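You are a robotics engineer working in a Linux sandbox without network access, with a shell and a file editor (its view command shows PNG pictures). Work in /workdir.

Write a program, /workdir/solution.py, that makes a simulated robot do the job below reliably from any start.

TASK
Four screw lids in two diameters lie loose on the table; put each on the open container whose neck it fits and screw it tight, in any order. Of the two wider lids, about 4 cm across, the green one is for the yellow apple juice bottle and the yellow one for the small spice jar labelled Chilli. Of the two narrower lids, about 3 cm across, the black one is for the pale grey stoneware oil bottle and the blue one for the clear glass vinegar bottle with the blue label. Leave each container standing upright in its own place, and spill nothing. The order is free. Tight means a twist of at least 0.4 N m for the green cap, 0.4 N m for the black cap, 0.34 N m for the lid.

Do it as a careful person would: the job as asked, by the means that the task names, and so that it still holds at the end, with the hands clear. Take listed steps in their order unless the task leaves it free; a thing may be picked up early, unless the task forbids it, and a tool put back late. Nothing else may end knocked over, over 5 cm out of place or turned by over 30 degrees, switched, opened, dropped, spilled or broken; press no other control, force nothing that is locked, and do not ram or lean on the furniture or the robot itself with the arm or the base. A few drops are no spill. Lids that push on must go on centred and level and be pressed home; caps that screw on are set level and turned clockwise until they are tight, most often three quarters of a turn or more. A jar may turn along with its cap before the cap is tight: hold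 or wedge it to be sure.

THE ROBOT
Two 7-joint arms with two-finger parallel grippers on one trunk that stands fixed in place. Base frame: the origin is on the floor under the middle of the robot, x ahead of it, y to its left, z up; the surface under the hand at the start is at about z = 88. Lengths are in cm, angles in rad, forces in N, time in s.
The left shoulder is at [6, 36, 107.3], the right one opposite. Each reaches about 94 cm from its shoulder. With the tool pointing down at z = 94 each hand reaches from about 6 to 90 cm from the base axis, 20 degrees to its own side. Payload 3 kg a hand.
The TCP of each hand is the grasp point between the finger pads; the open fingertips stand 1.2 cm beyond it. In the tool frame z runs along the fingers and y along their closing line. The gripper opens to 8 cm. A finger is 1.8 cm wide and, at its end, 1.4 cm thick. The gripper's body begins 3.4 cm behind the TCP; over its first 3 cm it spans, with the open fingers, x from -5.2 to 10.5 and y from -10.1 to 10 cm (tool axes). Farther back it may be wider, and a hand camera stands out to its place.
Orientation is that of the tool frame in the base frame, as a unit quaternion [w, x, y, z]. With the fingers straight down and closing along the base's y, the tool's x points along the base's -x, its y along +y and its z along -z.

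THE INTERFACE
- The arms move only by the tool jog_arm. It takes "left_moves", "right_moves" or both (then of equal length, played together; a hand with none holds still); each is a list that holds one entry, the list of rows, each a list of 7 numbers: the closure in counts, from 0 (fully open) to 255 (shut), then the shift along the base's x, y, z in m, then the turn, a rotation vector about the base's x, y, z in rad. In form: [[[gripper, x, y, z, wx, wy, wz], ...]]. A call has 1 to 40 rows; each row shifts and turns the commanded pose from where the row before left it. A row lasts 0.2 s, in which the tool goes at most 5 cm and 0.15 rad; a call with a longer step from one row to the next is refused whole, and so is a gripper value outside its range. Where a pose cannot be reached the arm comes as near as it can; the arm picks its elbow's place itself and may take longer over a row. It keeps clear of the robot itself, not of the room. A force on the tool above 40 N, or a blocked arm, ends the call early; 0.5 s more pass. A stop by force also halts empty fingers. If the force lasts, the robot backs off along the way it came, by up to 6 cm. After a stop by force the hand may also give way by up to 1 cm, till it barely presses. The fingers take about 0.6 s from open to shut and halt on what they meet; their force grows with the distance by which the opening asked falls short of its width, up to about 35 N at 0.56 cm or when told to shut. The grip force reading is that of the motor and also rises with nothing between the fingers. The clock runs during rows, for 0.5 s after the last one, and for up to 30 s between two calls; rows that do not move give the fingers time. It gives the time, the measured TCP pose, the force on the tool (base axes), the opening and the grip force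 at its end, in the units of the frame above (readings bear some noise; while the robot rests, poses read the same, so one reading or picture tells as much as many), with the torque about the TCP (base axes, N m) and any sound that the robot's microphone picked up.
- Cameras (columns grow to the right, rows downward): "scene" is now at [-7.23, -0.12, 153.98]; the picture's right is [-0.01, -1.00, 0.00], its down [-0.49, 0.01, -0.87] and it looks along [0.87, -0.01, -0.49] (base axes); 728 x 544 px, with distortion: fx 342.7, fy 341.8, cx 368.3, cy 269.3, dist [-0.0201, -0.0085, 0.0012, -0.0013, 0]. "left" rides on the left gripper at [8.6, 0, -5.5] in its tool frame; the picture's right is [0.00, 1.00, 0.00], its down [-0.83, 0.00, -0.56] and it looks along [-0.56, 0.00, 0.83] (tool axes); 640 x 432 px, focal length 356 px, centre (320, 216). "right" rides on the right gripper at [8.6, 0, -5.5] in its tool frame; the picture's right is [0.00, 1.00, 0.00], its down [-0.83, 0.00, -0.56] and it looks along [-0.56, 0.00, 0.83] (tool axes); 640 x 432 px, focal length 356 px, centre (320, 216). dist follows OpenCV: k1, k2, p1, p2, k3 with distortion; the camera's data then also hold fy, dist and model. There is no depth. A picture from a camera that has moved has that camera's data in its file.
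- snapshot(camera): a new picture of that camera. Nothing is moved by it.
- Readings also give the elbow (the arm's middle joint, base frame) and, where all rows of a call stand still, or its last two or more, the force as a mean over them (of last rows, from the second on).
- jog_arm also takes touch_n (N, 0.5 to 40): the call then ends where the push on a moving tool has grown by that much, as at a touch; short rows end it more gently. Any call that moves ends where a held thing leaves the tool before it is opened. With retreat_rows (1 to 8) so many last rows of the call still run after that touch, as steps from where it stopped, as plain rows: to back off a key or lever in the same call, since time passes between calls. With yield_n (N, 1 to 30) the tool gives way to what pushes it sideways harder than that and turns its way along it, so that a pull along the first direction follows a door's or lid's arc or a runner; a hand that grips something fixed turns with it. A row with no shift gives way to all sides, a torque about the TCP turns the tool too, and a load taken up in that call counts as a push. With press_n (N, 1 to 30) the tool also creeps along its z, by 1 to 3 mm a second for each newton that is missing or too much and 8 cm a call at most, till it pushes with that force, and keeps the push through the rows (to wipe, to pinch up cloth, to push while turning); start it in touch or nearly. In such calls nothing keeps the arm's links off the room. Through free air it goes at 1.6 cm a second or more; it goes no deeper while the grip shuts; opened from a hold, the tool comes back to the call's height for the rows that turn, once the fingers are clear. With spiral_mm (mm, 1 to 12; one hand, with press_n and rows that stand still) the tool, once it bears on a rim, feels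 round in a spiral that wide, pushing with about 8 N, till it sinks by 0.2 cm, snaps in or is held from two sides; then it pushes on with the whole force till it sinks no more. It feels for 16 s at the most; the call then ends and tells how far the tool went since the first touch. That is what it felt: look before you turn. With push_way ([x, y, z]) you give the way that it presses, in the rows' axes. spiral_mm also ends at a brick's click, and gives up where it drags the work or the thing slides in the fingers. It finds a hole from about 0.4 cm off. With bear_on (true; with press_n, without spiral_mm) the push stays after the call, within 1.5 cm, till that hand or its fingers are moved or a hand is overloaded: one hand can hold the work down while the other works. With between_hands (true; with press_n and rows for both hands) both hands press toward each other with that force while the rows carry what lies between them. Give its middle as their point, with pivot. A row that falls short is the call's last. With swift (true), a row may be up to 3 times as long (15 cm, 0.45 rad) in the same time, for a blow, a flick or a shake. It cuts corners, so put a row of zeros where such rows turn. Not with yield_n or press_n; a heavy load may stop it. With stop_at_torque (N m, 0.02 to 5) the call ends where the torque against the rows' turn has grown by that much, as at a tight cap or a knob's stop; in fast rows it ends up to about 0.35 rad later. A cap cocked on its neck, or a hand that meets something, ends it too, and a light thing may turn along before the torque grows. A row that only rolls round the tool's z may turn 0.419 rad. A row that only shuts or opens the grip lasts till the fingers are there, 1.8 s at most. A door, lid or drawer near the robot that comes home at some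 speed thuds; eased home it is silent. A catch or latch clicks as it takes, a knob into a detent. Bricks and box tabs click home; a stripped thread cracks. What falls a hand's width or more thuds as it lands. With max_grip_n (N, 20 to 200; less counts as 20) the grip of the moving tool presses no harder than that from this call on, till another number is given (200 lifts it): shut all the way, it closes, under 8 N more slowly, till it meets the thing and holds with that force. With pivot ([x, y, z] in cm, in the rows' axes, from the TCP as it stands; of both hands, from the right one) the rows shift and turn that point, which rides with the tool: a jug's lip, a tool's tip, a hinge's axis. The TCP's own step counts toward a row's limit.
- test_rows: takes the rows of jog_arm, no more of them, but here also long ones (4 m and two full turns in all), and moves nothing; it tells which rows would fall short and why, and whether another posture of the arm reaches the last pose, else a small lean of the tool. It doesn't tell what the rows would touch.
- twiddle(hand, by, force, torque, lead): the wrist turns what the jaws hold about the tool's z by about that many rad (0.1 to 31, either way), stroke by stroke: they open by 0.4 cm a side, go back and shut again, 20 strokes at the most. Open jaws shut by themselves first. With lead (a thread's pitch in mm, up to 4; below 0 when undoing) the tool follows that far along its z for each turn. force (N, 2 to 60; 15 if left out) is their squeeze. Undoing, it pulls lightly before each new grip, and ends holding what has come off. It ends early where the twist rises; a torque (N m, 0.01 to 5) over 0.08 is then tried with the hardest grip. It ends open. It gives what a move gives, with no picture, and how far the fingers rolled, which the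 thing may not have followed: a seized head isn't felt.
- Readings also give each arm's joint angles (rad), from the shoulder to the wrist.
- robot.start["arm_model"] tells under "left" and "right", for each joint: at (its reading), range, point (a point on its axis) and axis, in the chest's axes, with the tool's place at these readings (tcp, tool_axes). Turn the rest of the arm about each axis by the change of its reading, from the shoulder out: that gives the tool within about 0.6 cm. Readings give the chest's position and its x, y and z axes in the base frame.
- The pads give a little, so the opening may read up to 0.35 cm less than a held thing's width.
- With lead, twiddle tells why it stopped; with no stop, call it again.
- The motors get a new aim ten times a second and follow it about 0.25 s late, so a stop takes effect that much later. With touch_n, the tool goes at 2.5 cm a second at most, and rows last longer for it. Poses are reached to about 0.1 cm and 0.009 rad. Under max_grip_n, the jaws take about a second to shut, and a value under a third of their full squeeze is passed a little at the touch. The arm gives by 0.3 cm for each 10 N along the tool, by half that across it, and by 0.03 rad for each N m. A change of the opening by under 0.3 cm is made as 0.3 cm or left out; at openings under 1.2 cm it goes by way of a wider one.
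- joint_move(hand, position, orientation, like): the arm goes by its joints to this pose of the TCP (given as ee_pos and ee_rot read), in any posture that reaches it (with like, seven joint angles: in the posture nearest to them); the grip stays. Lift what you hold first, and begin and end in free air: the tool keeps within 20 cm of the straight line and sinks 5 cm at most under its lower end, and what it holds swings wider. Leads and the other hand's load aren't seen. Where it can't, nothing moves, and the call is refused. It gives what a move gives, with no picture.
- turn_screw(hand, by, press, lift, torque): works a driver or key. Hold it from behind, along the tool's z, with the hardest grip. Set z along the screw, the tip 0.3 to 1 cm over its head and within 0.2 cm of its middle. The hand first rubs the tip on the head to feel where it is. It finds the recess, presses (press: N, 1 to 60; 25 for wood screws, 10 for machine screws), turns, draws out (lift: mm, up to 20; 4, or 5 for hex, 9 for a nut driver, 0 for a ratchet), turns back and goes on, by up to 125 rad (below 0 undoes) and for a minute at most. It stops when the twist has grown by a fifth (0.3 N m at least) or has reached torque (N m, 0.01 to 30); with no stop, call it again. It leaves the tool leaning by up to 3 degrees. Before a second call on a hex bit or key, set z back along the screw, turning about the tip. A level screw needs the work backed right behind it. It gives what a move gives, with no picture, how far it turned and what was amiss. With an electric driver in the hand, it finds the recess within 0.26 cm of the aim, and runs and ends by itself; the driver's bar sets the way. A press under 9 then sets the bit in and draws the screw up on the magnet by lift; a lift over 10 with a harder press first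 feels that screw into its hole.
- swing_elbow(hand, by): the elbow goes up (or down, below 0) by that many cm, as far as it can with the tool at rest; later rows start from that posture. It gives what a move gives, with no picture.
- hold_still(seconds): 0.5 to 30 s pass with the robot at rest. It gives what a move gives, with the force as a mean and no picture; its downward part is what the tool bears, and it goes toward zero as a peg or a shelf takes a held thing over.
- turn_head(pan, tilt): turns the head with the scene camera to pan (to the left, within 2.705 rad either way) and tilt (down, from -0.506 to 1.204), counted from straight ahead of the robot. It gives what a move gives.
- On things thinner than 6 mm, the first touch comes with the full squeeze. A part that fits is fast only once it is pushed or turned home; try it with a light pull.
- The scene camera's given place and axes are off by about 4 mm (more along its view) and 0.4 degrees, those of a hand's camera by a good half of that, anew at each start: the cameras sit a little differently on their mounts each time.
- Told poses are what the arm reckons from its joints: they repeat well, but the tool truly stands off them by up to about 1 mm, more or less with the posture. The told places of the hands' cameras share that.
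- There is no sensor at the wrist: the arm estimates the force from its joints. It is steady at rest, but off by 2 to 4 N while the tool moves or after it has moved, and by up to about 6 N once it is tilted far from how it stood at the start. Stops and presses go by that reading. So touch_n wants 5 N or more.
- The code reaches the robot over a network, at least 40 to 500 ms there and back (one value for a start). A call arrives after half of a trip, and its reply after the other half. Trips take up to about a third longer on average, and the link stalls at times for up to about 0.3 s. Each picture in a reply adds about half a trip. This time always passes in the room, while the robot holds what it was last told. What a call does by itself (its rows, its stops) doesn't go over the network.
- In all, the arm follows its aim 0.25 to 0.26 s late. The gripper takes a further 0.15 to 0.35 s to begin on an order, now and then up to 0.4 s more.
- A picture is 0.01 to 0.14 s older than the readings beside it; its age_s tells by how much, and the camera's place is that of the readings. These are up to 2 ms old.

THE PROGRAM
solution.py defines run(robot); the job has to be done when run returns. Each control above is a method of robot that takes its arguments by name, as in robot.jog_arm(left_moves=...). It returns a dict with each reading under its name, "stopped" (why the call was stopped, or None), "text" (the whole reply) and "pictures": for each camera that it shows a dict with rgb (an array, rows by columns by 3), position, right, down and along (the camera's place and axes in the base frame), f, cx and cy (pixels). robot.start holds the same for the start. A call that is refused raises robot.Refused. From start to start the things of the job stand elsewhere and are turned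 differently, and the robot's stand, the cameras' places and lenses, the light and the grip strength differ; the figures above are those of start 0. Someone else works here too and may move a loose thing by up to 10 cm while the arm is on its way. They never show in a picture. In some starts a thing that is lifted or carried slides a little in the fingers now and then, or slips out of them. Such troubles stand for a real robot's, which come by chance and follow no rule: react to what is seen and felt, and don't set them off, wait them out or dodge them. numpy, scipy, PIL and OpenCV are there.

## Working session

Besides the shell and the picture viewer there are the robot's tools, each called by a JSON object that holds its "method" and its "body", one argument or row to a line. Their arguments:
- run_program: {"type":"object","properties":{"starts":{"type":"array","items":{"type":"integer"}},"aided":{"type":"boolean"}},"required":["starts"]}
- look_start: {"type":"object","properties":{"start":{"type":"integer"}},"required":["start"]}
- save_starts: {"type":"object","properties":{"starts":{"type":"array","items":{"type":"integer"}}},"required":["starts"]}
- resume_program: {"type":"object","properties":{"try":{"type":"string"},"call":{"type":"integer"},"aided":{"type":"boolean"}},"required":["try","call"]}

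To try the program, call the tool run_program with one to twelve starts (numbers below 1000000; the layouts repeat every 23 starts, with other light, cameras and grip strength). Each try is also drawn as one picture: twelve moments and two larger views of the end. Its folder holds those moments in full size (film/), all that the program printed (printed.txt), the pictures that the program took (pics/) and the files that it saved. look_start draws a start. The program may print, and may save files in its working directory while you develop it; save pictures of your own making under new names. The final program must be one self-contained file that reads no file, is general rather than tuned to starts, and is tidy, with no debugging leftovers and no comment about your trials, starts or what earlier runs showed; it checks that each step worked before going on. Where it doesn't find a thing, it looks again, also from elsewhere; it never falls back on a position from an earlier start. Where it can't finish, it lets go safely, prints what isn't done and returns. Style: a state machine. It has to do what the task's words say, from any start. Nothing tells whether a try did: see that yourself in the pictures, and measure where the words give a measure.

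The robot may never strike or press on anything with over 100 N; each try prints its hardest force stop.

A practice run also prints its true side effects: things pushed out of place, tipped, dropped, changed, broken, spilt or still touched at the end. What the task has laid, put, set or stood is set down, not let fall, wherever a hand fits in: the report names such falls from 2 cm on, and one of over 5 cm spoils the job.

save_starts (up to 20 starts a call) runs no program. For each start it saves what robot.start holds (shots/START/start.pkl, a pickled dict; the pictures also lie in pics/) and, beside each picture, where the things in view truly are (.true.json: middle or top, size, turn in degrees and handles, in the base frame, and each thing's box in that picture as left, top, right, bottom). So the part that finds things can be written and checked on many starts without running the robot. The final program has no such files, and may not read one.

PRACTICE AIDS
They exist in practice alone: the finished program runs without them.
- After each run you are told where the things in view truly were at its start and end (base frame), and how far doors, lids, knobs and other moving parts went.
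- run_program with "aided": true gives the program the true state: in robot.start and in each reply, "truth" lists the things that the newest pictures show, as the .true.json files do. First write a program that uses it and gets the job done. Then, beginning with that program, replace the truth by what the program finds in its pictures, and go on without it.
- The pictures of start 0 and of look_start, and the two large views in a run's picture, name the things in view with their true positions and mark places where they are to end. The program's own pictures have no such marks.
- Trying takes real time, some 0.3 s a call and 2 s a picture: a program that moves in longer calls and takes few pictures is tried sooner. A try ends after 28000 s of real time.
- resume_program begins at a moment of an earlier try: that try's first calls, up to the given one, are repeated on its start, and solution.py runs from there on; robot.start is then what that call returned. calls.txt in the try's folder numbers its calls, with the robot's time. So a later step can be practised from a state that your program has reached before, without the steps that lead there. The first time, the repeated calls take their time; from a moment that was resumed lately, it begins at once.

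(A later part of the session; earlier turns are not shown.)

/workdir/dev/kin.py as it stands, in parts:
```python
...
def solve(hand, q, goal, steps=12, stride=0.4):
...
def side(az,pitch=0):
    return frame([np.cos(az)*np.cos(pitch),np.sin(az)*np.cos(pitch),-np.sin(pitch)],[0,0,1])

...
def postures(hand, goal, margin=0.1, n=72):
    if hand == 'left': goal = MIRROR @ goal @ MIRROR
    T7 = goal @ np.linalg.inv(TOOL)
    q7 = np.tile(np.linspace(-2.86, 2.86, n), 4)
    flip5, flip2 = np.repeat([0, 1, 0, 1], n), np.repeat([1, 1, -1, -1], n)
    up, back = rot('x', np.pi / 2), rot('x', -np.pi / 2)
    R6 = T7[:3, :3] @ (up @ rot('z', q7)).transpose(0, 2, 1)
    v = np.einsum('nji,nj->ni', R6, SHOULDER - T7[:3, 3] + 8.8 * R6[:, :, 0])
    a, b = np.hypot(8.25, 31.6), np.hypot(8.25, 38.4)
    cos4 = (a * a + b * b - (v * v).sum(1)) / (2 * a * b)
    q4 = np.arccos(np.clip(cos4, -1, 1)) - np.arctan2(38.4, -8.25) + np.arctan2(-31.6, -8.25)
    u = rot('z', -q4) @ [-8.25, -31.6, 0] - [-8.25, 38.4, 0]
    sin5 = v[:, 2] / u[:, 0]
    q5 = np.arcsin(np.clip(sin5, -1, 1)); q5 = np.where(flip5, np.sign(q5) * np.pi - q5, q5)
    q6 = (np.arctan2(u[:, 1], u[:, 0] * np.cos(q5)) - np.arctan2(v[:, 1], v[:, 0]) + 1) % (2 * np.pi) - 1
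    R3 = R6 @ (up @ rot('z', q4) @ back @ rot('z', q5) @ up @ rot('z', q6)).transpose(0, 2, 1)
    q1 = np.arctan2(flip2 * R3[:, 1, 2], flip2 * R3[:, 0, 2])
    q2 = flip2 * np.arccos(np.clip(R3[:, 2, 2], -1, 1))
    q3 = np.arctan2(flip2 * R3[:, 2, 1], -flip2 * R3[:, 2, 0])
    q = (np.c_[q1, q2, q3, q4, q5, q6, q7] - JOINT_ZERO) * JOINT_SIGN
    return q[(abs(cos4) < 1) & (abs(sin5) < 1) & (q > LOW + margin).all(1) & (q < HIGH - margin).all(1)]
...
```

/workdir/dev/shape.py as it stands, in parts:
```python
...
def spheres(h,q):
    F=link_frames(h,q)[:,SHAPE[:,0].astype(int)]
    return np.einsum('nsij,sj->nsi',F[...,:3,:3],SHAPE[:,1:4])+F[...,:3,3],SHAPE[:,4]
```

```bash
mkdir -p /workdir/dev/parts; cd /workdir/dev/parts
cat > 10_head.py <<'EOF'
"""Screw four loose lids onto their containers with a two-armed robot.

One hand holds a container from the side while the other sets the lid on it
and turns it tight. A container that the two hands cannot share where it
stands is moved to a free spot first and put back afterwards. The job is a
state machine (class Job); any setback leads through RECOVER to a new survey.

Lengths are in cm, angles in rad, and poses are 4 x 4 matrices in the base frame.
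"""
from dataclasses import dataclass
from enum import Enum, auto
from functools import cache
from itertools import product

import cv2
import numpy as np
from scipy import ndimage
from scipy.spatial.transform import Rotation

TABLE = 88.0
HANDS = ("left", "right")
OTHER = {"left": "right", "right": "left"}


class Setback(Exception):
    """A step did not work out as planned."""


EOF
cat > 20_things.py <<'EOF'
# ---------------------------------------------------------------- the things

@dataclass(eq=False)
class Thing:
    """A round thing on the table; its profile lists (height, radius) upwards."""
    name: str
    profile: tuple
    xy: np.ndarray = None

    @property
    def height(self):
        return self.profile[-1][0]

    @property
    def radius(self):
        return self.profile[0][1]

    def radius_at(self, height):
        return np.interp(height, *np.transpose(self.profile))

    @property
    def top(self):
        """Height and diameter of the part that is gripped from above."""
        return self.profile[-1][0], 2 * self.profile[-1][1]

    def cylinders(self):
        """Rows of (x, y, radius, top z) that enclose the thing."""
        levels = np.arange(self.profile[1][0], self.height, 1.5)
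        rows = [(self.radius_at(h), min(h + 1.5, self.height)) for h in levels]
        rows += [(self.radius, self.profile[1][0]), (self.top[1] / 2, self.top[0])]
        return [(*self.xy, radius, TABLE + height) for radius, height in rows]


@dataclass(eq=False)
class Lid(Thing):
    colour: str = ""


@dataclass(eq=False)
class Container(Thing):
    lid: Lid = None
    hold_height: float = 8.3
    home: np.ndarray = None
    capped: bool = False
    tight: bool = False

    @property
    def top(self):
        if self.capped:
            return self.height + 0.4, 2 * self.lid.radius
        return super().top


def make_containers():
    def lid(colour, diameter, height):
        return Lid(f"{colour} lid", ((0, diameter / 2), (height, diameter / 2)), colour=colour)

    return [
        Container("oil bottle", ((0, 3.6), (11, 3.6), (13, 2.9), (16, 1.3), (21.3, 1.3)),
                  lid=lid("black", 3.2, 1.6)),
        Container("apple juice bottle", ((0, 3.4), (13.5, 3.4), (17.5, 1.7), (19.8, 1.7)),
                  lid=lid("green", 4.0, 1.6)),
        Container("vinegar bottle", ((0, 3.3), (13, 3.3), (19, 1.3), (23.3, 1.3)),
                  lid=lid("blue", 3.2, 1.8)),
        Container("spice jar", ((0, 2.15), (7.3, 2.15), (8.2, 1.68), (10, 1.68)),
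                  lid=lid("yellow", 3.9, 1.8), hold_height=5.7),
    ]


EOF
cat > 30_kin.py <<'EOF'
# ---------------------------------------------------------------- arm geometry

def pose(position, axes):
    matrix = np.eye(4)
    matrix[:3, :3], matrix[:3, 3] = axes, position
    return matrix


def rot(axis, angle):
    return Rotation.from_rotvec(np.multiply.outer(angle, np.eye(3)["xyz".index(axis)])).as_matrix()


def overhead(xy, z, yaw, lean=0.0):
    """Fingers down, the camera's side towards `yaw` and dipped by `lean`."""
    return pose([*xy, z], rot("z", yaw) @ rot("y", lean) @ np.diag([1.0, -1.0, -1.0]))


def sideways(xy, z, heading):
    """Fingers level and pointing along `heading`, the camera on top."""
    return overhead(xy, z, heading, -np.pi / 2)


def shifted(tool, shift):
    return pose(tool[:3, 3] + shift, tool[:3, :3])


def raised(tool, z):
    return pose([*tool[:2, 3], z], tool[:3, :3])


def difference(start, goal):
    """The shift and the rotation vector that lead from one pose to another."""
    turn = goal[..., :3, :3] @ np.swapaxes(start[..., :3, :3], -1, -2)
    return goal[..., :3, 3] - start[..., :3, 3], Rotation.from_matrix(turn).as_rotvec()


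def interpolate(poses, step=3.0, turn_step=0.28):
    dense = [poses[0]]
    for start, goal in zip(poses, poses[1:]):
        shift, turn = difference(start, goal)
        count = int(max(np.linalg.norm(shift) / step, np.linalg.norm(turn) / turn_step)) + 1
        for part in np.arange(1, count + 1) / count:
            axes = Rotation.from_rotvec(part * turn).as_matrix() @ start[:3, :3]
            dense.append(pose(start[:3, 3] + part * shift, axes))
    return np.array(dense)


# The right arm in modified Denavit-Hartenberg form; the left one is its mirror image.
SHOULDER = np.array([6.0, -36.0, 107.3])
LINKS = ((0, 0, 0), (0, 0, -1), (0, 31.6, 1), (8.25, 0, 1), (-8.25, 38.4, -1), (0, 0, 1), (8.8, 0, 1))
FLANGE_TO_TOOL = pose([0, 0, 20.7], rot("z", 0.75 * np.pi))
JOINT_SIGN = np.array([1, 1, 1, -1, 1, -1, 1.0])
JOINT_ZERO = np.array([0, 0, 0, 0, 0, np.pi, np.pi / 4])
JOINT_LOW = np.array([-2.862, -1.727, -2.862, 0.105, -2.862, -0.575, -3.647])
JOINT_HIGH = np.array([2.862, 1.727, 2.862, 3.036, 2.862, 3.124, 2.076])
MIRROR = np.diag([1.0, -1.0, 1.0, 1.0])


def shoulder(hand):
    return SHOULDER[:2] * (1, -1 if hand == "left" else 1)


def joint_margin(joints):
    return np.minimum(joints - JOINT_LOW, JOINT_HIGH - joints).min(-1)


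def link_frames(hand, joints):
    """The frames of the seven links and of the tool, for each row of joint angles."""
    angles = np.atleast_2d(joints) * JOINT_SIGN + JOINT_ZERO
    frames = np.empty((len(angles), 8, 4, 4))
    frame = pose(SHOULDER, np.eye(3))
    for i, (offset, length, twist) in enumerate(LINKS):
        cos, sin, straight = np.cos(angles[:, i]), np.sin(angles[:, i]), 1 - abs(twist)
        link = np.zeros((len(angles), 4, 4))
        link[:, :3, 0] = np.c_[cos, sin * straight, sin * twist]
        link[:, :3, 1] = np.c_[-sin, cos * straight, cos * twist]
        link[:, 1:3, 2] = -twist, straight
        link[:, :, 3] = offset, -length * twist, length * straight, 1
        frames[:, i] = frame = frame @ link
    frames[:, 7] = frame @ FLANGE_TO_TOOL
    if hand == "left":
        frames = MIRROR @ frames
        frames[:, 7] = frames[:, 7] @ MIRROR
    return frames


def follow(hand, joints, goal):
    """Where the joints go when the tool is jogged to a nearby pose, and whether it gets there."""
    sign = JOINT_SIGN * (-1 if hand == "left" else 1)
    for _ in range(4):
        frames = link_frames(hand, joints)
        shift, turn = difference(frames[:, 7], goal)
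        error = np.hstack([shift / 50, turn])
        axes = frames[:, :7, :3, 2] * sign[:, None]
        levers = frames[:, 7:, :3, 3] - frames[:, :7, :3, 3]
        jacobian = np.concatenate([np.cross(axes, levers) / 50, axes], 2)
        normal = jacobian.transpose(0, 2, 1) @ jacobian + 1e-4 * np.eye(6)
        change = (jacobian @ np.linalg.solve(normal, error[..., None]))[..., 0]
        joints = joints + np.clip(change, -0.3, 0.3)
    return joints, np.linalg.norm(error, axis=1) < 2e-3


def postures(hand, goal, samples=96):
    """Joint angles that reach a pose, solved in closed form for a range of wrist rolls."""
    flange = (MIRROR @ goal @ MIRROR if hand == "left" else goal) @ np.linalg.inv(FLANGE_TO_TOOL)
    up, back = rot("x", np.pi / 2), rot("x", -np.pi / 2)
    q7 = np.tile(np.linspace(-2.86, 2.86, samples), 4)
    wrist_flip, shoulder_flip = np.repeat([0, 1, 0, 1], samples), np.repeat([1, 1, -1, -1], samples)
    wrist = flange[:3, :3] @ (up @ rot("z", q7)).transpose(0, 2, 1)
    reach = np.einsum("nji,nj->ni", wrist, SHOULDER - flange[:3, 3] + 8.8 * wrist[:, :, 0])
    upper, fore = np.hypot(8.25, 31.6), np.hypot(8.25, 38.4)
    cos4 = (upper ** 2 + fore ** 2 - (reach ** 2).sum(1)) / (2 * upper * fore)
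    q4 = np.arccos(np.clip(cos4, -1, 1)) - np.arctan2(38.4, -8.25) + np.arctan2(-31.6, -8.25)
    span = rot("z", -q4) @ [-8.25, -31.6, 0] - [-8.25, 38.4, 0]
    sin5 = reach[:, 2] / span[:, 0]
    q5 = np.arcsin(np.clip(sin5, -1, 1))
    q5 = np.where(wrist_flip, np.sign(q5) * np.pi - q5, q5)
    q6 = np.arctan2(span[:, 1], span[:, 0] * np.cos(q5)) - np.arctan2(reach[:, 1], reach[:, 0])
    q6 = (q6 + 1) % (2 * np.pi) - 1
    arm = wrist @ (up @ rot("z", q4) @ back @ rot("z", q5) @ up @ rot("z", q6)).transpose(0, 2, 1)
    q1 = np.arctan2(shoulder_flip * arm[:, 1, 2], shoulder_flip * arm[:, 0, 2])
    q2 = shoulder_flip * np.arccos(np.clip(arm[:, 2, 2], -1, 1))
    q3 = np.arctan2(shoulder_flip * arm[:, 2, 1], -shoulder_flip * arm[:, 2, 0])
    joints = (np.c_[q1, q2, q3, q4, q5, q6, q7] - JOINT_ZERO) * JOINT_SIGN
    return joints[(abs(cos4) < 1) & (abs(sin5) < 1) & (joint_margin(joints) > 0.15)]


# The robot's shape as balls: (link, x, y, z, radius) on the arm, (x, y, z, radius) on the tool.
ARM_BALLS = np.array([
    (1, 0, -7, 3, 6.3), (1, 0, -14, 0, 6), (2, 0, 0, -9, 6), (2, 4, 3, -3, 6), (2, 8.25, 6, 0, 6),
    (3, 0, 0, 5.5, 6), (3, -4, 5, 2.5, 6), (3, -8.25, 9.5, 0, 5.8), (4, 0, 0, -24, 5.8),
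    (4, 0, 2, -20, 5.5), (4, 0, 6, -16, 4.4), (4, 0, 8, -11, 4), (4, 0, 8.5, -6, 4.2),
    (4, 0, 8, 0, 5.3), (4, 0, 4, 0, 5.3), (5, 0, 0, 0.8, 5.2), (5, 4.5, 0, 0.5, 5)])
HAND_BALLS = np.array([
    *product([0], [0], [-14, -17.5, -21, -24.5], [4.6]),
    *product([0], [-7.5, -4.8, 4.8, 7.5], [-13], [2.4]),
    *product([0], np.linspace(-8, 8, 7), [-6.7, -9.5], [2.3]),
    *product([-1, 1], np.linspace(-9.1, 9.1, 11), [-4.4], [1.05]),
    *product([-4.55], [-1, 1], [-5.1, -6.2, -7.3], [0.7]),
    (8.9, 0, -6.5, 2), (6.5, 0, -7.7, 0.8), (4.5, 0, -8.5, 0.8)])
FINGER_BALLS = np.array([(0, 0.7, 0.3, 1), (0, 1.5, -1.3, 1.05), (0, 2, -2.7, 1.05)])


def hand_balls(tools, opening):
    """Rows of (x, y, z, radius) for each tool pose; the fingers' six come last."""
    finger = FINGER_BALLS + (0, opening / 2, 0, 0)
    balls = np.vstack([HAND_BALLS, finger, finger * (1, -1, 1, 1)])
    centres = balls[:, :3] @ np.swapaxes(tools[..., :3, :3], -1, -2) + tools[..., None, :3, 3]
    return np.concatenate([centres, np.broadcast_to(balls[:, 3:], centres[..., :1].shape)], -1)


def arm_balls(frames):
    """Rows of (x, y, z, radius) for each set of link frames."""
    frames = frames[:, ARM_BALLS[:, 0].astype(int)]
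    centres = np.einsum("nsij,sj->nsi", frames[..., :3, :3], ARM_BALLS[:, 1:4]) + frames[..., :3, 3]
    return np.concatenate([centres, np.broadcast_to(ARM_BALLS[:, 4:], centres[..., :1].shape)], -1)


def body_balls(hand, joints, opening):
    frames = link_frames(hand, joints)
    return np.concatenate([arm_balls(frames), hand_balls(frames[:, 7], opening)], 1)


def ball_gap(balls, others):
    """The least gap between each set of balls and a fixed set of others."""
    a, b = balls[..., :3], others[:, :3]
    squared = (a ** 2).sum(-1)[..., None] + (b ** 2).sum(-1) - 2 * a @ b.T
    return (np.sqrt(np.maximum(squared, 0)) - others[:, 3] - balls[..., 3:]).min((-1, -2))


EOF
cd /workdir/dev; cat > t0.py <<'EOF'
exec(''.join(open(f'parts/{n}.py').read() for n in ('10_head','20_things','30_kin')))
np.set_printoptions(precision=2,suppress=True,linewidth=200)
print(sideways([0,0],0,0)[:3,:3])
for xy,z,yaw in (((30,-44),130,np.pi+0.7),((32,-42),130,np.pi+0.5),((35,-32),132,np.pi)):
    g=overhead(xy,z,yaw); q=postures('right',g,400); F=link_frames('right',q); assert abs(F[:,7]-g).max()<1e-6
    i=np.argsort(abs(q[:,2])+abs(q[:,0]))[:3]; print(q[i],F[i,3,:3,3])
# hand-hand clearance at jar
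H=hand_balls(sideways([-0.65,0],93.7,0),4.3)
for lean in (0,0.17,0.26,0.35,0.45):
    z=88+10-1.25+0.3+1.25*np.cos(lean)+0.9*np.sin(lean)
    print(lean,[round(float(ball_gap(hand_balls(overhead([0,0],z,y,lean),5.0)[None],H[:-6])[0]),2) for y in np.arange(0,1.0,0.1)])
for nm,h,r in (('apple',19.8,3.4),):
    H=hand_balls(sideways([-0.65,0],96.3,0),2*r)
    print(nm,[round(float(ball_gap(hand_balls(overhead([0,0],88+h+0.3,y,0),5.2)[None],H)[0]),2) for y in np.arange(0,3.2,0.3)])
EOF
python3 t0.py
```

```text
[[ 0.  0.  1.]
 [ 0. -1.  0.]
 [ 1.  0. -0.]]
[[-0.01 -0.89 -0.15  2.21 -0.12  1.82 -0.84]
 [-0.03 -0.89 -0.14  2.21 -0.11  1.81 -0.85]
 [ 0.01 -0.9  -0.16  2.21 -0.13  1.82 -0.82]] [[-13.53 -37.05 133.45]
 [-13.47 -36.5  133.51]
 [-13.58 -37.6  133.39]]
[[-0.02 -0.85 -0.11  2.2  -0.08  1.79 -0.61]
 [ 0.01 -0.85 -0.12  2.19 -0.09  1.79 -0.59]
 [-0.04 -0.84 -0.1   2.2  -0.07  1.79 -0.62]] [[-12.21 -36.6  134.41]
 [-12.25 -37.16 134.36]
 [-12.16 -36.04 134.45]]
[[ 0.   -0.74  0.07  2.09  0.05  1.79  0.07]
 [ 0.03 -0.74  0.06  2.09  0.04  1.79  0.08]
 [ 0.06 -0.74  0.04  2.09  0.03  1.79  0.1 ]] [[ -9.29 -35.42 136.15]
 [ -9.25 -35.97 136.18]
 [ -9.21 -36.52 136.2 ]]
0 [0.2, 0.0, -0.08, -0.04, 0.12, 0.38, 0.72, 1.11, 0.95, 0.4]
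0.17 [1.31, 1.17, 1.08, 1.07, 1.12, 1.25, 1.43, 1.67, 1.71, 1.17]
0.26 [1.93, 1.8, 1.72, 1.68, 1.7, 1.77, 1.89, 2.06, 2.12, 1.58]
0.35 [2.55, 2.43, 2.35, 2.3, 2.29, 2.32, 2.38, 2.48, 2.41, 1.98]
0.45 [3.24, 3.13, 3.04, 2.97, 2.94, 2.93, 2.78, 2.6, 2.44, 2.31]
apple [5.29, 4.4, 3.49, 2.64, 1.98, 1.66, 1.78, 2.3, 3.07, 3.97, 4.88]
```

```bash
cd /workdir/dev/parts
cat > 40_plan.py <<'EOF'
# ---------------------------------------------------------------- planning

HIGH = TABLE + 32           # an overhead hand passes over everything at this height
CLUTTER_HEIGHT = 8.0
CARRY_LIFT = 0.9
STAND_OFF = 7.0             # the holding hand comes down this far short of its container
THREAD_DEPTH = 1.25         # a tight lid sits this much lower than one that lies on the rim
STROKE = 1.1                # a lid is turned this far between two grips
SCREW_LEANS = (0.0, 0.26)
PICK_LEANS = (0.0, 0.26, -0.26, 0.52, -0.52, -0.78)
YAW_STEP = np.pi / 12
GRID_X, GRID_Y = np.arange(20, 101, 1.0), np.arange(-80, 81, 1.0)
GRID = np.stack(np.meshgrid(GRID_X, GRID_Y, indexing="ij"), -1)
PARK_JOINTS = {"left": np.array([0.0, -0.85, -0.11, 2.2, -0.08, 1.79, -0.6]),
               "right": np.array([0.0, -0.85, -0.11, 2.2, -0.08, 1.79, -0.6])}


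def bearing(start, goal):
    return np.arctan2(goal[1] - start[1], goal[0] - start[0])


def direction(heading):
    return np.array([np.cos(heading), np.sin(heading)])


def fan(count):
    """0, 1, -1, 2, -2 ... steps of yaw."""
    return YAW_STEP * np.array(sorted(range(-count, count + 1), key=abs))


def fingertip_drop(lean):
    return 1.25 * np.cos(lean) + 0.9 * abs(np.sin(lean))


def grip_height(thing, lean):
    """The tool's z for taking a thing from above."""
    depth = thing.height - 0.3 if isinstance(thing, Lid) else 1.3
    return TABLE + thing.top[0] - depth + fingertip_drop(lean)


def rim_height(container, lean):
    """The tool's z when the lid in its fingers lies on the container's rim."""
    return grip_height(container.lid, lean) + container.height


def pick_opening(thing):
    return thing.top[1] + 2.0


class Layout:
    """Where the job's things stand and what else covers the table."""

    def __init__(self):
        self.containers = make_containers()
        self.lids = [container.lid for container in self.containers]
        self.clutter_gap = np.full(GRID.shape[:2], 99.0)
        self.front = GRID_X[-1]

    @property
    def things(self):
        """All that is known to stand on the table."""
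        return [thing for thing in self.containers + self.lids if thing.xy is not None]

    def clutter_distance(self, points):
        cells = np.rint(points[..., :2] - GRID[0, 0]).astype(int)
        cells = np.clip(cells, 0, np.array(GRID.shape[:2]) - 1)
        return self.clutter_gap[cells[..., 0], cells[..., 1]]

    def gap(self, balls, ignore):
        """The least gap between each set of balls and the things or the clutter."""
        rows = np.array([(0, 0, 0, 0)] + [row for thing in self.things if thing is not ignore
                                          for row in thing.cylinders()])
        x, y, z = (balls[..., i, None] for i in range(3))
        aside = np.maximum(np.hypot(x - rows[:, 0], y - rows[:, 1]) - rows[:, 2], 0)
        gaps = np.hypot(aside, np.maximum(z - rows[:, 3], 0)).min(-1)
        above = np.maximum(balls[..., 2] - TABLE - CLUTTER_HEIGHT, 0)
        gaps = np.minimum(gaps, np.hypot(self.clutter_distance(balls), above))
        return (gaps - balls[..., 3]).min(-1)

    def room(self, thing, points):
        """How much bare table would be left around a thing that stood at each point."""
        gaps = np.minimum(self.clutter_distance(points), points[..., 0] - self.front + 4)
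        for other in self.things:
            if other is not thing:
                gaps = np.minimum(gaps, np.linalg.norm(points - other.xy, axis=-1) - other.radius)
        return gaps - thing.radius

    def free_spots(self, thing, room):
        """Places with that much room for a thing, the nearest first."""
        spots = GRID[::3, ::3].reshape(-1, 2)
        spots = spots[self.room(thing, spots) > room]
        return spots[np.argsort(np.linalg.norm(spots - thing.xy, axis=1))]


@dataclass
class Route:
    """A hand's way from its parked posture: by the joints to `entry`, then along `poses`."""
    hand: str
    entry: np.ndarray
    poses: list
    end: np.ndarray
    lean: float = 0.0


@dataclass
class Teamwork:
    """The routes on which one hand holds a container and the other screws its lid on."""
    hold: Route
    screw: Route
    fetch: Route = None


class Planner:
    """Finds routes that keep a margin to the things, the clutter and the other arm."""

    def __init__(self, layout, margin):
        self.layout, self.margin = layout, margin

    def route(self, hand, poses, opening, target, lean=0.0, other_arm=None):
        """The route along these poses in the best posture, or None."""
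        if other_arm is None:
            other_arm = body_balls(OTHER[hand], PARK_JOINTS[OTHER[hand]], 8.0)[0]
        dense = interpolate(poses)
        balls = hand_balls(dense[::-1], opening)
        for part in (balls[:1], balls):
            if min(self.layout.gap(part, target).min(), ball_gap(part, other_arm).min()) < self.margin:
                return None
        entries = postures(hand, poses[0])
        entries = entries[::len(entries) // 40 + 1]
        joints, ease = entries, np.full(len(entries), 0.6)
        for tool in dense:
            if not len(joints):
                return None
            joints, reached = follow(hand, joints, tool)
            spare = self.arm_gap(hand, joints, other_arm) - self.margin - 1
            ease = np.minimum(ease, np.minimum(joint_margin(joints) - 0.15, spare / 6))
            keep = reached & (ease > 0)
            entries, joints, ease = entries[keep], joints[keep], ease[keep]
        travel = np.linalg.norm(entries - PARK_JOINTS[hand], axis=1)
        for i in np.argsort(0.15 * travel - ease)[:6]:
            if self.transit_is_clear(hand, PARK_JOINTS[hand], entries[i], other_arm):
                return Route(hand, entries[i], poses, joints[i], lean)
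        return None

    def arm_gap(self, hand, joints, other_arm):
        balls = arm_balls(link_frames(hand, joints))
        trunk = np.hypot(np.maximum(balls[..., 0] - 10, 0), np.maximum(abs(balls[..., 1]) - 17, 0))
        table = np.hypot(np.maximum(self.layout.front - 15 - balls[..., 0], 0),
                         np.maximum(balls[..., 2] - TABLE, 0))
        gaps = (np.minimum(trunk, table) - balls[..., 3]).min(-1)
        return np.minimum.reduce([gaps, self.layout.gap(balls, None), ball_gap(balls, other_arm)])

    def transit_is_clear(self, hand, start, goal, other_arm):
        joints = np.linspace(start, goal, 12)
        balls = hand_balls(link_frames(hand, joints)[:, 7], 8.0)
        gap = min(self.layout.gap(balls, None).min(), ball_gap(balls, other_arm).min(),
                  self.arm_gap(hand, joints, other_arm).min())
        return gap > self.margin + 1

    @staticmethod
    def hands_by_distance(xy):
        return sorted(HANDS, key=lambda hand: np.linalg.norm(xy - shoulder(hand)))

    def picks(self, thing, hand, lean):
        """Poses for taking a thing from above, as far as the hand fits there."""
        yaws = bearing(thing.xy, shoulder(hand)) + fan(11)
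        tools = np.array([overhead(thing.xy, grip_height(thing, lean), yaw, lean) for yaw in yaws])
        return tools[self.layout.gap(hand_balls(tools, pick_opening(thing)), thing) > self.margin]

    def fetch(self, thing, hand, lean):
        for tool in self.picks(thing, hand, lean):
            route = self.route(hand, [raised(tool, HIGH), tool], pick_opening(thing), thing, lean)
            if route:
                return route
        return None

    def ways(self, thing, spot):
        """Ways over the bare table from where a thing stands: straight, or round one corner."""
        start = thing.xy
        corners = GRID[::3, ::3].reshape(-1, 2)
        length = np.linalg.norm(corners - start, axis=1) + np.linalg.norm(corners - spot, axis=1)
        corners = corners[np.argsort(length)[:200]]
        parts = np.linspace(0, 1, 25)[:, None, None]
        least = min(self.margin, *(self.layout.room(thing, np.array([start, spot])) - 0.1))
        straight = self.layout.room(thing, start + parts * (spot - start)).min()
        bent = np.minimum(self.layout.room(thing, start + parts * (corners - start)),
                          self.layout.room(thing, spot + parts * (corners - spot))).min(0)
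        ways = [[start, corner, spot] for corner in corners[bent > least][:40:8]]
        return [[start, spot]] * int(straight > least) + ways

    def carry(self, thing, spot):
        """A route that takes a thing from above and moves it to a spot, just off the table."""
        ways = self.ways(thing, spot)
        for lean, hand, way in product(PICK_LEANS, self.hands_by_distance((thing.xy + spot) / 2), ways):
            for tool in self.picks(thing, hand, lean):
                low = [shifted(tool, [*(xy - thing.xy), 0]) for xy in way]
                poses = [raised(tool, HIGH), *low, raised(low[-1], HIGH)]
                route = self.route(hand, poses, pick_opening(thing), thing, lean)
                if route and self.transit_is_clear(hand, route.end, PARK_JOINTS[hand], self.parked(OTHER[hand])):
                    return route
        return None

    @staticmethod
    def parked(hand):
        return body_balls(hand, PARK_JOINTS[hand], 8.0)[0]

    def holds(self, container, hand):
        """Routes on which a hand comes down beside a container and takes it from the side."""
        for offset in fan(5)[1:]:
            heading = bearing(shoulder(hand), container.xy) + offset
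            tool = sideways(container.xy - 0.65 * direction(heading), TABLE + container.hold_height, heading)
            beside = shifted(tool, -STAND_OFF * tool[:3, 2])
            route = self.route(hand, [raised(beside, HIGH + 2), beside, tool], 8.0, container)
            if route:
                yield route

    def screw(self, container, hold, lean):
        """A route for the other hand: down onto the neck and through one clockwise stroke."""
        hand = OTHER[hold.hand]
        holder = body_balls(hold.hand, hold.end, 2 * container.radius)[0]
        z = rim_height(container, lean) - THREAD_DEPTH
        heading = bearing((0, 0), hold.poses[-1][:2, 2])
        for yaw in heading + fan(12):
            first, last = (overhead(container.xy, z, yaw + side * STROKE / 2, lean) for side in (1, -1))
            route = self.route(hand, [raised(first, HIGH), first, last], 2 * container.lid.radius + 1.2,
                               container, lean, holder)
            if route:
                return route
        return None

    def teamwork(self, container):
        """Routes for closing a container where it stands; without `fetch` if its lid is out of reach."""
        fetch = cache(lambda hand, lean: self.fetch(container.lid, hand, lean))
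        found = None
        for holder in self.hands_by_distance(container.xy):
            for hold, lean in product(self.holds(container, holder), SCREW_LEANS):
                if found and not fetch(OTHER[holder], lean):
                    continue
                screw = self.screw(container, hold, lean)
                if screw:
                    found = Teamwork(hold, screw, fetch(OTHER[holder], lean))
                    if found.fetch:
                        return found
        return found

    def carry_to_suit(self, thing, spots, suits):
        """A route that carries a thing to the first of these spots that suits, or None."""
        here = thing.xy
        for spot in spots:
            if not self.ways(thing, spot):
                continue
            thing.xy = spot
            suitable = suits()
            thing.xy = here
            route = self.carry(thing, spot) if suitable else None
            if route:
                return route
        return None

    def make_reachable(self, lid, screw):
        spots = self.layout.free_spots(lid, 4.0)[:60]
        return self.carry_to_suit(lid, spots, lambda: self.fetch(lid, screw.hand, screw.lean))

    def make_workable(self, container):
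        spots = [spot for spot in self.layout.free_spots(container, 3.0)
                 if max(np.linalg.norm(spot - shoulder(hand)) for hand in HANDS) < 80][:40]
        return self.carry_to_suit(container, spots, lambda: self.teamwork(container))


EOF
cd /workdir/dev; cat > t1.py <<'EOF'
import glob,json,sys,time
exec(''.join(open(f'parts/{n}.py').read() for n in ('10_head','20_things','30_kin','40_plan')))
np.set_printoptions(precision=2,suppress=True,linewidth=200)
L=json.load(open('layouts.json'))
def mk(k):
    lay=Layout()
    for c,n in zip(lay.containers,('oil','apple','vinegar','spice')):
        c.xy=np.array(L[str(k)][n]); c.home=c.xy.copy(); c.lid.xy=np.array(L[str(k)][c.lid.colour])
    lay.front=min(t.xy[0] for t in lay.things)-3
    row=lay.lids[0].xy[0]
    cl=(GRID[...,0]>row+17)|(abs(GRID[...,1])>60)&(GRID[...,0]>row-2)
    for t in lay.things: cl&=np.linalg.norm(GRID-t.xy,axis=-1)>t.radius+3
    lay.clutter_gap=ndimage.distance_transform_edt(~cl)
    return lay
def desc(r): 
    T=r.poses[1]; return f"{r.hand[0]} lean {r.lean} yaw {np.arctan2(T[1,1],T[0,1]):.1f}"
if __name__=='__main__':
  for k in map(int,sys.argv[1:]):
    lay=mk(k); t0=time.time()
    for c in lay.containers:
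        log=[]; t1=time.time()
        for it in range(4):
            P=Planner(lay,1.5); tw=P.teamwork(c)
            if tw and tw.fetch:
                log.append(f"OK hold {tw.hold.hand[0]} {bearing((0,0),tw.hold.poses[-1][:2,2]):.2f} screw {desc(tw.screw)}"); c.capped=True; c.lid.xy=None; break
            th=c.lid if tw else c
            r=P.make_reachable(c.lid,tw.screw) if tw else P.make_workable(c)
            if not r: log.append('FAIL '+th.name); break
            new=r.poses[-1][:2,3]; log.append(f"move {th.name[:6]} {th.xy}->{new} {desc(r)} n{len(r.poses)-2}"); th.xy=new
        if np.linalg.norm(c.xy-c.home)>0.1:
            r=Planner(lay,1.5).carry(c,c.home); log.append('back '+(desc(r) if r else 'FAIL')); c.xy=c.home
        print(k,c.name[:5],c.home,'%.1fs'%(time.time()-t1),' | '.join(log),flush=True)
EOF
export OMP_NUM_THREADS=1 OPENBLAS_NUM_THREADS=1; timeout 280 python3 t1.py 0 1 2 3 > /tmp/a.txt & timeout 280 python3 t1.py 4 5 6 7 >/tmp/b.txt; wait; cat /tmp/a.txt /tmp/b.txt
```

```text
0 oil b [64.7  5.4] 0.1s OK hold l 0.57 screw r lean 0.0 yaw -0.5
0 apple [52.1 32.7] 0.9s OK hold r 1.24 screw l lean 0.0 yaw 0.2
0 vineg [ 65.5 -31.7] 0.3s FAIL vinegar bottle
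0 spice [ 61.1 -22.2] 5.2s FAIL spice jar
1 oil b [60.2  5.6] 0.5s move oil bo [60.2  5.6]->[59.  7.] l lean 0.0 yaw 1.1 n2 | OK hold l 0.02 screw r lean 0.26 yaw -1.8 | back l lean 0.0 yaw 1.1
1 apple [54.5 34.2] 2.3s move apple  [54.5 34.2]->[56. 19.] l lean 0.0 yaw 1.5 n3 | move green  [50. 25.]->[50. 10.] l lean 0.52 yaw 1.6 n3 | OK hold l -0.85 screw r lean 0.26 yaw 3.1 | back l lean 0.0 yaw 1.2
1 vineg [ 53.  -34.8] 4.2s move vinega [ 53.  -34.8]->[ 59. -20.] r lean 0.0 yaw 1.6 n2 | FAIL blue lid | back r lean 0.0 yaw 1.9
1 spice [ 49.1 -12.2] 1.4s move spice  [ 49.1 -12.2]->[ 59. -11.] r lean 0.0 yaw 2.1 n2 | OK hold r -0.08 screw l lean 0.26 yaw -0.8 | back r lean 0.0 yaw 1.2
2 oil b [61.7  2.6] 0.7s FAIL oil bottle
2 apple [60.8 17.3] 0.2s OK hold l -0.85 screw r lean 0.26 yaw 3.1
2 vineg [ 59.9 -41.3] 0.5s FAIL vinegar bottle
2 spice [ 56.6 -15.5] 1.1s FAIL spice jar
3 oil b [56.8 13.3] 1.2s move black  [50. 10.]->[53.  4.] l lean 0.52 yaw 1.8 n2 | OK hold l 0.10 screw r lean 0.0 yaw -0.9
3 apple [61.5 28.4] 0.2s FAIL apple juice bottle
3 vineg [ 56.7 -31.8] 2.7s FAIL vinegar bottle
3 spice [ 56.1 -16.6] 0.7s move spice  [ 56.1 -16.6]->[ 59. -11.] r lean 0.0 yaw 1.9 n2 | OK hold r -0.08 screw l lean 0.26 yaw -0.8 | back r lean 0.0 yaw 2.0
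4 oil b [58.6 22.9] 5.6s move oil bo [58.6 22.9]->[56. 16.] l lean 0.0 yaw 1.3 n2 | FAIL black lid | back l lean 0.0 yaw 1.2
4 apple [54.5 39.1] 0.4s FAIL apple juice bottle
4 vineg [ 54.8 -28.1] 6.1s move vinega [ 54.8 -28.1]->[ 59. -20.] r lean 0.0 yaw 1.7 n2 | OK hold r 0.82 screw l lean 0.26 yaw 0.6 | back r lean 0.0 yaw 1.9
4 spice [45.1  2.1] 0.2s OK hold l -1.24 screw r lean 0.26 yaw -2.3
5 oil b [57.1 16.4] 0.0s FAIL oil bottle
5 apple [61.2 26.2] 0.2s FAIL apple juice bottle
5 vineg [ 52.9 -36.3] 0.7s OK hold l -1.26 screw r lean 0.0 yaw -2.3
5 spice [56.1  8.8] 2.7s move spice  [56.1  8.8]->[ 59. -11.] r lean 0.26 yaw -2.7 n2 | OK hold r -0.08 screw l lean 0.26 yaw -0.8 | back r lean 0.26 yaw 2.8
6 oil b [60.8 -8.5] 1.1s move oil bo [60.8 -8.5]->[ 56. -17.] r lean 0.0 yaw 0.7 n2 | move black  [50.  5.]->[50.  7.] l lean 0.52 yaw 0.7 n2 | OK hold r -0.16 screw l lean 0.26 yaw -0.1 | back r lean 0.0 yaw 1.9
6 apple [45.  30.8] 3.1s move apple  [45.  30.8]->[59. 19.] l lean 0.0 yaw 1.4 n3 | OK hold l -0.83 screw r lean 0.26 yaw 3.1 | back l lean 0.0 yaw 1.3
6 vineg [ 59.1 -27.4] 1.7s move vinega [ 59.1 -27.4]->[ 59. -20.] r lean 0.0 yaw 1.7 n2 | move blue l [ 50. -23.]->[ 50. -20.] r lean 0.26 yaw 1.9 n2 | OK hold r 0.82 screw l lean 0.26 yaw 0.6 | back r lean 0.0 yaw 1.9
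6 spice [50.8 -1.3] 2.9s move spice  [50.8 -1.3]->[47. -2.] r lean 0.0 yaw 2.0 n2 | move yellow [50. -9.]->[ 47. -11.] r lean 0.52 yaw 2.6 n2 | move spice  [47. -2.]->[44. -2.] r lean 0.0 yaw 2.3 n2 | OK hold r 1.25 screw l lean 0.26 yaw 0.2 | back r lean 0.0 yaw 1.8
7 oil b [59. 10.] 0.1s FAIL oil bottle
7 apple [50.2 17.3] 1.8s FAIL green lid
7 vineg [ 46.6 -26.6] 4.9s move vinega [ 46.6 -26.6]->[ 53. -20.] r lean 0.0 yaw 1.8 n2 | move blue l [ 45. -18.]->[ 44. -17.] r lean 0.52 yaw 2.0 n2 | OK hold r 0.85 screw l lean 0.26 yaw -0.2 | back r lean 0.0 yaw 1.9
7 spice [52.1 -1.7] 1.4s FAIL spice jar
```

```bash
cd /workdir/dev; cat > t2.py <<'EOF'
from t1 import *
# reach maps on an empty table
lay=Layout(); lay.front=42
c=lay.containers[int(sys.argv[1])]
P=Planner(lay,1.5)
def why(hand,poses,opening,target,other_arm=None):
    other_arm=P.parked(OTHER[hand]) if other_arm is None else other_arm
    dense=interpolate(poses); b=hand_balls(dense,opening)
    if min(lay.gap(b,target).min(), ball_gap(b,other_arm).min())<1.5: return 'h'
    if not len(postures(hand,poses[-1])): return '.'
    e=postures(hand,poses[0])
    if not len(e): return ','
    j=e; jm=np.full(len(e),9.); ag=jm.copy(); ok=jm>0
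    for t in dense:
        j,r=follow(hand,j,t); ok&=r; jm=np.minimum(jm,joint_margin(j)); ag=np.minimum(ag,P.arm_gap(hand,j,other_arm))
    if not ok.any(): return 'r'
    ok&=jm>0.15
    if not ok.any(): return 'j'
    ok&=ag>2.5
    if not ok.any(): return 'a'
    if not any(P.transit_is_clear(hand,PARK_JOINTS[hand],q,other_arm) for q in e[ok]): return 't'
    return '#'
for x in (42,50,58,65):
    print('x',x)
    row=[]
    for y in (-40,-30,-20,-10,0,10,20,30,40):
        c.xy=np.array([x,y],float); s=''
        for o in np.arange(-7,8)*YAW_STEP:
            h=bearing(shoulder('right'),c.xy)+o
            tool=sideways(c.xy-0.65*direction(h),TABLE+c.hold_height,h); b=shifted(tool,-7*tool[:3,2])
            s+=why('right',[raised(b,HIGH+2),b,tool],8,c)
        row.append(f'{y:3d} {s}')
    print('  '.join(row))
EOF
export OMP_NUM_THREADS=1 OPENBLAS_NUM_THREADS=1; python3 t2.py 0 > /tmp/a.txt & python3 t2.py 3 > /tmp/b.txt; wait; cat /tmp/a.txt /tmp/b.txt
```

```text
x 42
-40 ####,.....,####  -30 #tta,.....,####  -20 #taajjj.jjj####  -10 taaaaajjjj#####    0 aaaaaaj.j######   10 taaaaaa.a######   20 ,ahaata.t#####,   30 hhhhata.#####,.   40 h.hhhha.####...
x 50
-40 #t###jjjjj#####  -30 #t##aajjjj#####  -20 ##t##aj.j######  -10 t#tttaj.j######    0 tt#ttta.#######   10 att#tta.#######   20 .aaatta.t#####.   30 ..aaata.#####..   40 hhhhaaa.####...
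x 58
-40 ######j.j######  -30 ######j.j######  -20 ###t##a.a######  -10 ###tt#a.#######    0 at##tta.#######   10 ,at##ta.######,   20 .,aaa#a.#####,.   30 ...aata.####...   40 .....aa.t#.....
x 65
-40 #######.a######  -30 #######.a######  -20 ###t##a.a######  -10 a###t#a.#######    0 ,at#t#a.######,   10 .,aa#ta.t####,.   20 ..aaa#a.#####..   30 ....aaa.###....   40 ...............
x 42
-40 ##t#......,####  -30 ##ta......,####  -20 #taajjj.jjj####  -10 taaaajjjjj#####    0 aaaaaajjj######   10 taaaaaa.a######   20 ,ahaaaa.t#####,   30 hhhhaaa.#####,.   40 h.hhhha.####...
x 50
-40 ####ajjjjj#####  -30 ####ajjjjj#####  -20 #####ajjj######  -10 ####tajjj######    0 tt#ttta.#######   10 aaaaata.#######   20 .aaaaaa.t#####.   30 ..aaaaa.####a..   40 hhhhaaa.###....
x 58
-40 ######jjj######  -30 ######jjj######  -20 ###tt#a.#######  -10 a##tt#a.#######    0 aaaaata.#######   10 ,aaaaaa.######,   20 ..aaaaa.#####..   30 ...aaaa.####...   40 .....aa,t#.....
x 65
-40 a#a####.a######  -30 a#at###.a######  -20 aaatt#a.a######  -10 aaaaata.######a    0 ,aaaa#a.######,   10 .,aaaaa.t####,.   20 ..aaaaa.####a..   30 ....aaa.###....   40 ...............
```

```bash
cd /workdir/dev; cat > t3.py <<'EOF'
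from t1 import *
lay=Layout(); lay.front=42
c=lay.containers[0]; P=Planner(lay,1.5); oa=P.parked('left')
for xy,h in (((60.2,5.6),0.1),((50,0),0),((50,10),0.2),((50,20),0.3),((58,20),0.4),((45,0),0.0),((50,-10),0)):
    c.xy=np.array(xy,float)
    tool=sideways(c.xy-0.65*direction(h),TABLE+c.hold_height,h); b=shifted(tool,-7*tool[:3,2])
    dense=interpolate([raised(b,HIGH+2),b,tool]); e=postures('right',dense[0],48); j=e; ok=np.ones(len(e),bool); G=[]; jm=np.full(len(e),9.)
    for t in dense:
        j,r=follow('right',j,t); ok&=r; B=arm_balls(link_frames('right',j)); jm=np.minimum(jm,joint_margin(j))
        tr=(np.hypot(np.maximum(B[...,0]-10,0),np.maximum(abs(B[...,1])-17,0))-B[...,3]).min(-1)
        tb=(np.hypot(np.maximum(lay.front-15-B[...,0],0),np.maximum(B[...,2]-TABLE,0))-B[...,3]).min(-1)
        G.append([tr,tb,ball_gap(B,oa),lay.gap(B,None)])
    G=np.min(G,0).T; print(xy,h)
    sc=np.where(ok&(jm>0.1),G.min(1),-99)
    for i in np.argsort(-sc)[:4]:
        F=link_frames('right',np.linspace(PARK_JOINTS['right'],e[i],12)); B=arm_balls(F); H=hand_balls(F[:,7],8)
        tr=(np.hypot(np.maximum(B[...,0]-10,0),np.maximum(abs(B[...,1])-17,0))-B[...,3]).min()
        print('  ',e[i],j[i],'jm %.2f'%jm[i],G[i],'elbow',link_frames('right',j[i])[0,3,:3,3],'transit trunk %.1f other %.1f things %.1f zmin %.1f'%(tr,min(ball_gap(B,oa).min(),ball_gap(H,oa).min()),lay.gap(H,None).min(),H[...,2].min()))
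EOF
python3 t3.py; grep -h "like" ../runs/006_start1/printed.txt | head
```

```text
(60.2, 5.6) 0.1
   [-0.88  0.49  1.92  2.27 -2.24  1.26 -1.09] [-0.11  0.74  0.98  2.17 -2.64  1.47 -0.75] jm 0.23 [ 9.84  4.   29.52 12.9 ] elbow [ 31.34 -31.88 127.48] transit trunk 1.2 other 24.0 things 2.0 zmin 107.6
   [-0.75  0.72  1.87  2.29 -2.36  1.43 -1.21] [-0.22  0.87  1.09  2.18 -2.73  1.53 -0.85] jm 0.13 [11.01  2.83 29.9  12.94] elbow [ 33.52 -34.56 124.83] transit trunk 2.2 other 24.0 things 1.4 zmin 103.9
   [ 0.25 -0.15  0.59  2.21 -2.01  0.84 -0.85] [ 0.3   0.52  0.55  2.14 -2.45  1.3  -0.55] jm 0.41 [ 1.04  6.36 28.64 12.83] elbow [ 25.48 -25.44 131.3 ] transit trunk 1.0 other 24.0 things 13.4 zmin 117.5
   [ 2.25  1.15 -1.6   2.27  0.87 -0.26 -2.79] [ 1.9   1.58 -1.17  2.03  1.09 -0.44 -2.51] jm 0.13 [-6.   -5.3  19.74 12.49] elbow [  3.12  -3.65 103.91] transit trunk -6.0 other 21.3 things 2.8 zmin 92.3
(50, 0) 0
   [-0.87  0.81  2.18  2.56 -2.19  1.75 -1.21] [-0.22  0.63  1.17  2.5  -2.44  1.73 -0.66] jm 0.39 [ 6.35  5.1  30.19 12.87] elbow [ 28.45 -33.31 130.87] transit trunk 1.8 other 25.0 things -0.8 zmin 99.4
   [-0.72  1.02  2.09  2.58 -2.35  1.92 -1.33] [-0.37  0.9   1.28  2.53 -2.65  1.88 -0.84] jm 0.22 [ 6.35  2.91 30.73 12.94] elbow [ 33.29 -38.09 125.12] transit trunk 2.7 other 25.0 things -1.2 zmin 96.3
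   [ 1.03 -0.39  0.03  2.5  -1.84  1.14 -0.97] [ 0.97  0.26  0.    2.44 -2.13  1.33 -0.37] jm 0.44 [-3.61  7.49 29.44 12.78] elbow [ 15.13 -22.79 135.74] transit trunk 1.6 other 25.0 things 12.8 zmin 117.5
   [-1.18  0.57  2.4   2.53 -2.03  1.51 -1.09] [-1.22 -0.46  2.17  2.41 -1.98  1.03 -0.23] jm 0.43 [-6.    7.6  29.48 12.76] elbow [  6.06 -16.54 133.53] transit trunk 0.1 other 25.0 things -1.1 zmin 101.3
(50, 10) 0.2
   [-0.68  0.75  2.01  2.41 -2.3   1.56 -1.21] [-0.08  0.77  1.11  2.32 -2.62  1.62 -0.77] jm 0.24 [ 7.71  3.69 27.28 12.91] elbow [ 31.18 -30.7  127.41] transit trunk 2.1 other 19.3 things 0.1 zmin 101.6
   [ 0.3  -0.31  0.71  2.33 -1.89  0.81 -0.85] [ 0.32  0.47  0.71  2.29 -2.4   1.42 -0.55] jm 0.46 [-4.85  6.36 26.31 12.83] elbow [ 23.26 -24.61 132.58] transit trunk -4.6 other 19.3 things 13.4 zmin 117.4
   [ 2.4   1.41 -2.05  2.13 -1.86 -0.31 -0.12] [ 2.26  1.45 -1.47  2.1  -1.87  0.15  0.25] jm 0.25 [-6.    7.35 17.43 12.8 ] elbow [ -7.55  -6.42 110.13] transit trunk -6.0 other 19.3 things 5.6 zmin 98.6
   [ 2.52  1.31 -1.65  2.33  1.22 -0.12 -3.04] [ 2.14  1.51 -1.11  2.14  1.25 -0.47 -2.67] jm 0.10 [-6.   -5.3  15.28 12.46] elbow [ -4.79  -5.22 105.55] transit trunk -6.0 other 15.3 things 1.5 zmin 88.4
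(50, 20) 0.3
   [-0.41  0.43  1.72  2.14 -2.2   1.28 -1.09] [ 0.19  0.82  0.96  2.05 -2.62  1.49 -0.81] jm 0.24 [ 7.47  3.25 21.13 12.93] elbow [ 30.57 -24.25 125.33] transit trunk 2.1 other 13.1 things 6.0 zmin 111.5
   [-0.35  0.68  1.74  2.17 -2.34  1.45 -1.21] [ 0.11  0.93  1.06  2.06 -2.71  1.54 -0.89] jm 0.16 [ 8.77  2.3  21.52 12.96] elbow [ 32.74 -25.87 123.07] transit trunk 2.7 other 13.1 things 2.5 zmin 107.1
   [ 2.53  0.83 -1.78  2.05 -1.58  0.24 -0.72] [ 2.1   1.18 -1.28  1.89 -1.81  0.38 -0.06] jm 0.34 [-6.    7.62 16.09 12.75] elbow [ -2.33  -5.99 117.14] transit trunk -6.0 other 13.1 things 7.7 zmin 105.9
   [ 2.52  0.86 -1.79  2.05 -1.56  0.21 -0.72] [ 2.11  1.21 -1.3   1.89 -1.79  0.36 -0.05] jm 0.34 [-6.    7.62 15.82 12.75] elbow [ -2.69  -5.84 116.32] transit trunk -6.0 other 13.1 things 7.7 zmin 105.5
(58, 20) 0.4
   [ 0.03  0.11  0.95  1.99 -2.24  0.77 -0.85] [ 0.27  0.77  0.74  1.88 -2.72  1.18 -0.7 ] jm 0.15 [ 2.57  4.57 22.67 12.88] elbow [ 29.93 -23.71 125.82] transit trunk 2.7 other 16.9 things 13.4 zmin 117.5
   [ 2.2   0.88 -1.66  1.79 -2.27  0.07  0.01] [ 1.85  1.15 -1.18  1.71 -2.2   0.42  0.21] jm 0.57 [-6.    7.36 17.62 12.8 ] elbow [  5.11  -4.9  117.22] transit trunk -6.0 other 16.9 things 9.6 zmin 111.4
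   [ 2.24  0.61 -1.57  1.87 -2.14  0.26 -0.36] [ 1.76  0.99 -1.02  1.74 -2.24  0.55  0.07] jm 0.60 [-6.    7.54 20.66 12.77] elbow [  7.54  -6.46 121.15] transit trunk -6.0 other 16.9 things 10.7 zmin 113.5
   [ 2.21  0.81 -1.64  1.81 -2.21  0.12 -0.12] [ 1.82  1.09 -1.13  1.72 -2.21  0.46  0.16] jm 0.59 [-6.    7.44 18.64 12.78] elbow [  5.89  -5.39 118.68] transit trunk -6.0 other 16.9 things 9.9 zmin 111.8
(45, 0) 0.0
   [-0.52  1.22  2.08  2.67 -2.47  2.2  -1.45] [-0.39  1.1   1.34  2.63 -2.76  2.08 -0.96] jm 0.10 [ 1.35  2.26 28.79 12.99] elbow [ 35.85 -39.5  120.09] transit trunk 1.3 other 22.3 things -2.1 zmin 93.3
   [-0.62  1.06  2.14  2.64 -2.3   2.08 -1.33] [-0.33  0.91  1.33  2.61 -2.57  2.   -0.81] jm 0.29 [ 1.35  3.89 28.43 12.93] elbow [ 33.31 -36.85 125.19] transit trunk 1.4 other 22.9 things -2.3 zmin 95.7
   [-0.79  0.86  2.24  2.62 -2.13  1.91 -1.21] [-0.19  0.6   1.24  2.58 -2.33  1.81 -0.61] jm 0.33 [ 1.35  6.14 27.86 12.85] elbow [ 27.23 -32.05 131.8 ] transit trunk 1.3 other 23.7 things -2.2 zmin 98.5
   [-1.16  0.6   2.5   2.59 -1.94  1.62 -1.09] [-1.15 -0.34  2.23  2.51 -1.92  1.16 -0.28] jm 0.36 [-6.    8.01 27.26 12.76] elbow [  5.74 -19.31 135.37] transit trunk 0.1 other 24.7 things -1.5 zmin 100.2
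(50, -10) 0
   [-1.22  1.09  2.34  2.8  -2.26  1.67 -1.33] [-0.66  0.59  1.36  2.73 -2.59  1.68 -0.62] jm 0.12 [ 6.41  5.52 39.32 12.85] elbow [ 25.9  -41.23 132.66] transit trunk 2.0 other 34.0 things -1.1 zmin 90.6
   [ 1.93 -1.09 -0.81  2.8  -2.26  1.67 -1.33] [ 2.48 -0.59 -1.78  2.73 -2.59  1.68 -0.62] jm 0.12 [ 6.41  5.52 39.32 12.85] elbow [ 25.9  -41.23 132.66] transit trunk 6.5 other 34.2 things 12.1 zmin 117.4
   [ 0.8  -0.68  0.06  2.72 -1.92  0.92 -0.97] [ 0.73  0.11  0.08  2.68 -2.3   1.33 -0.27] jm 0.19 [ 0.69  7.58 37.96 12.76] elbow [ 14.18 -27.84 137.85] transit trunk 6.4 other 34.2 things 13.3 zmin 117.5
   [ 1.34 -0.75 -0.37  2.75 -2.02  1.23 -1.09] [ 1.37  0.13 -0.55  2.67 -2.28  1.28 -0.23] jm 0.17 [-0.97  7.6  38.15 12.76] elbow [ 12.46 -26.11 137.75] transit trunk 6.5 other 34.2 things 12.6 zmin 117.5
    like [-0.13 -0.99  0.01  2.59 -2.73 -0.3  -0.42] got [-0.124 -0.991  0.014  2.585 -2.749 -0.298 -0.4  ]
    like [-0.08 -0.56 -0.03  1.89 -0.01  1.81 -0.1 ] got [-0.07  -0.562 -0.03   1.888 -0.017  1.815 -0.103]
    like [ 1.58 -0.37 -0.36  2.4  -1.89  1.24 -1.07] got [ 1.494 -0.363 -0.295  2.398 -1.878  1.216 -1.056]
    like [ 0.74 -1.29 -1.03  2.55 -2.72 -0.26 -1.39] got [-0.152 -1.086 -0.208  2.889  1.649  0.738  1.216]
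    like [ 0.1  -0.71 -0.12  1.98 -0.08  1.87 -0.02] got [ 0.089 -0.71  -0.119  1.979 -0.08   1.862 -0.026]
    like [ 0.49 -0.16  0.36  2.2  -1.99  0.84 -0.91] got [ 0.489 -0.161  0.365  2.199 -1.99   0.841 -0.904]
```

```bash
cd /workdir; ls runs/006_start1/film; python3 -c "
from PIL import Image
im=Image.open('runs/006_start1/film.png'); print(im.size)"
```

```text
00_0s.png
01_11s.png
02_18s.png
03_25s.png
04_39s.png
05_43s.png
06_54s.png
07_56s.png
08_70s.png
09_80s.png
10_86s.png
11_87s.png
(1280, 1000)
```

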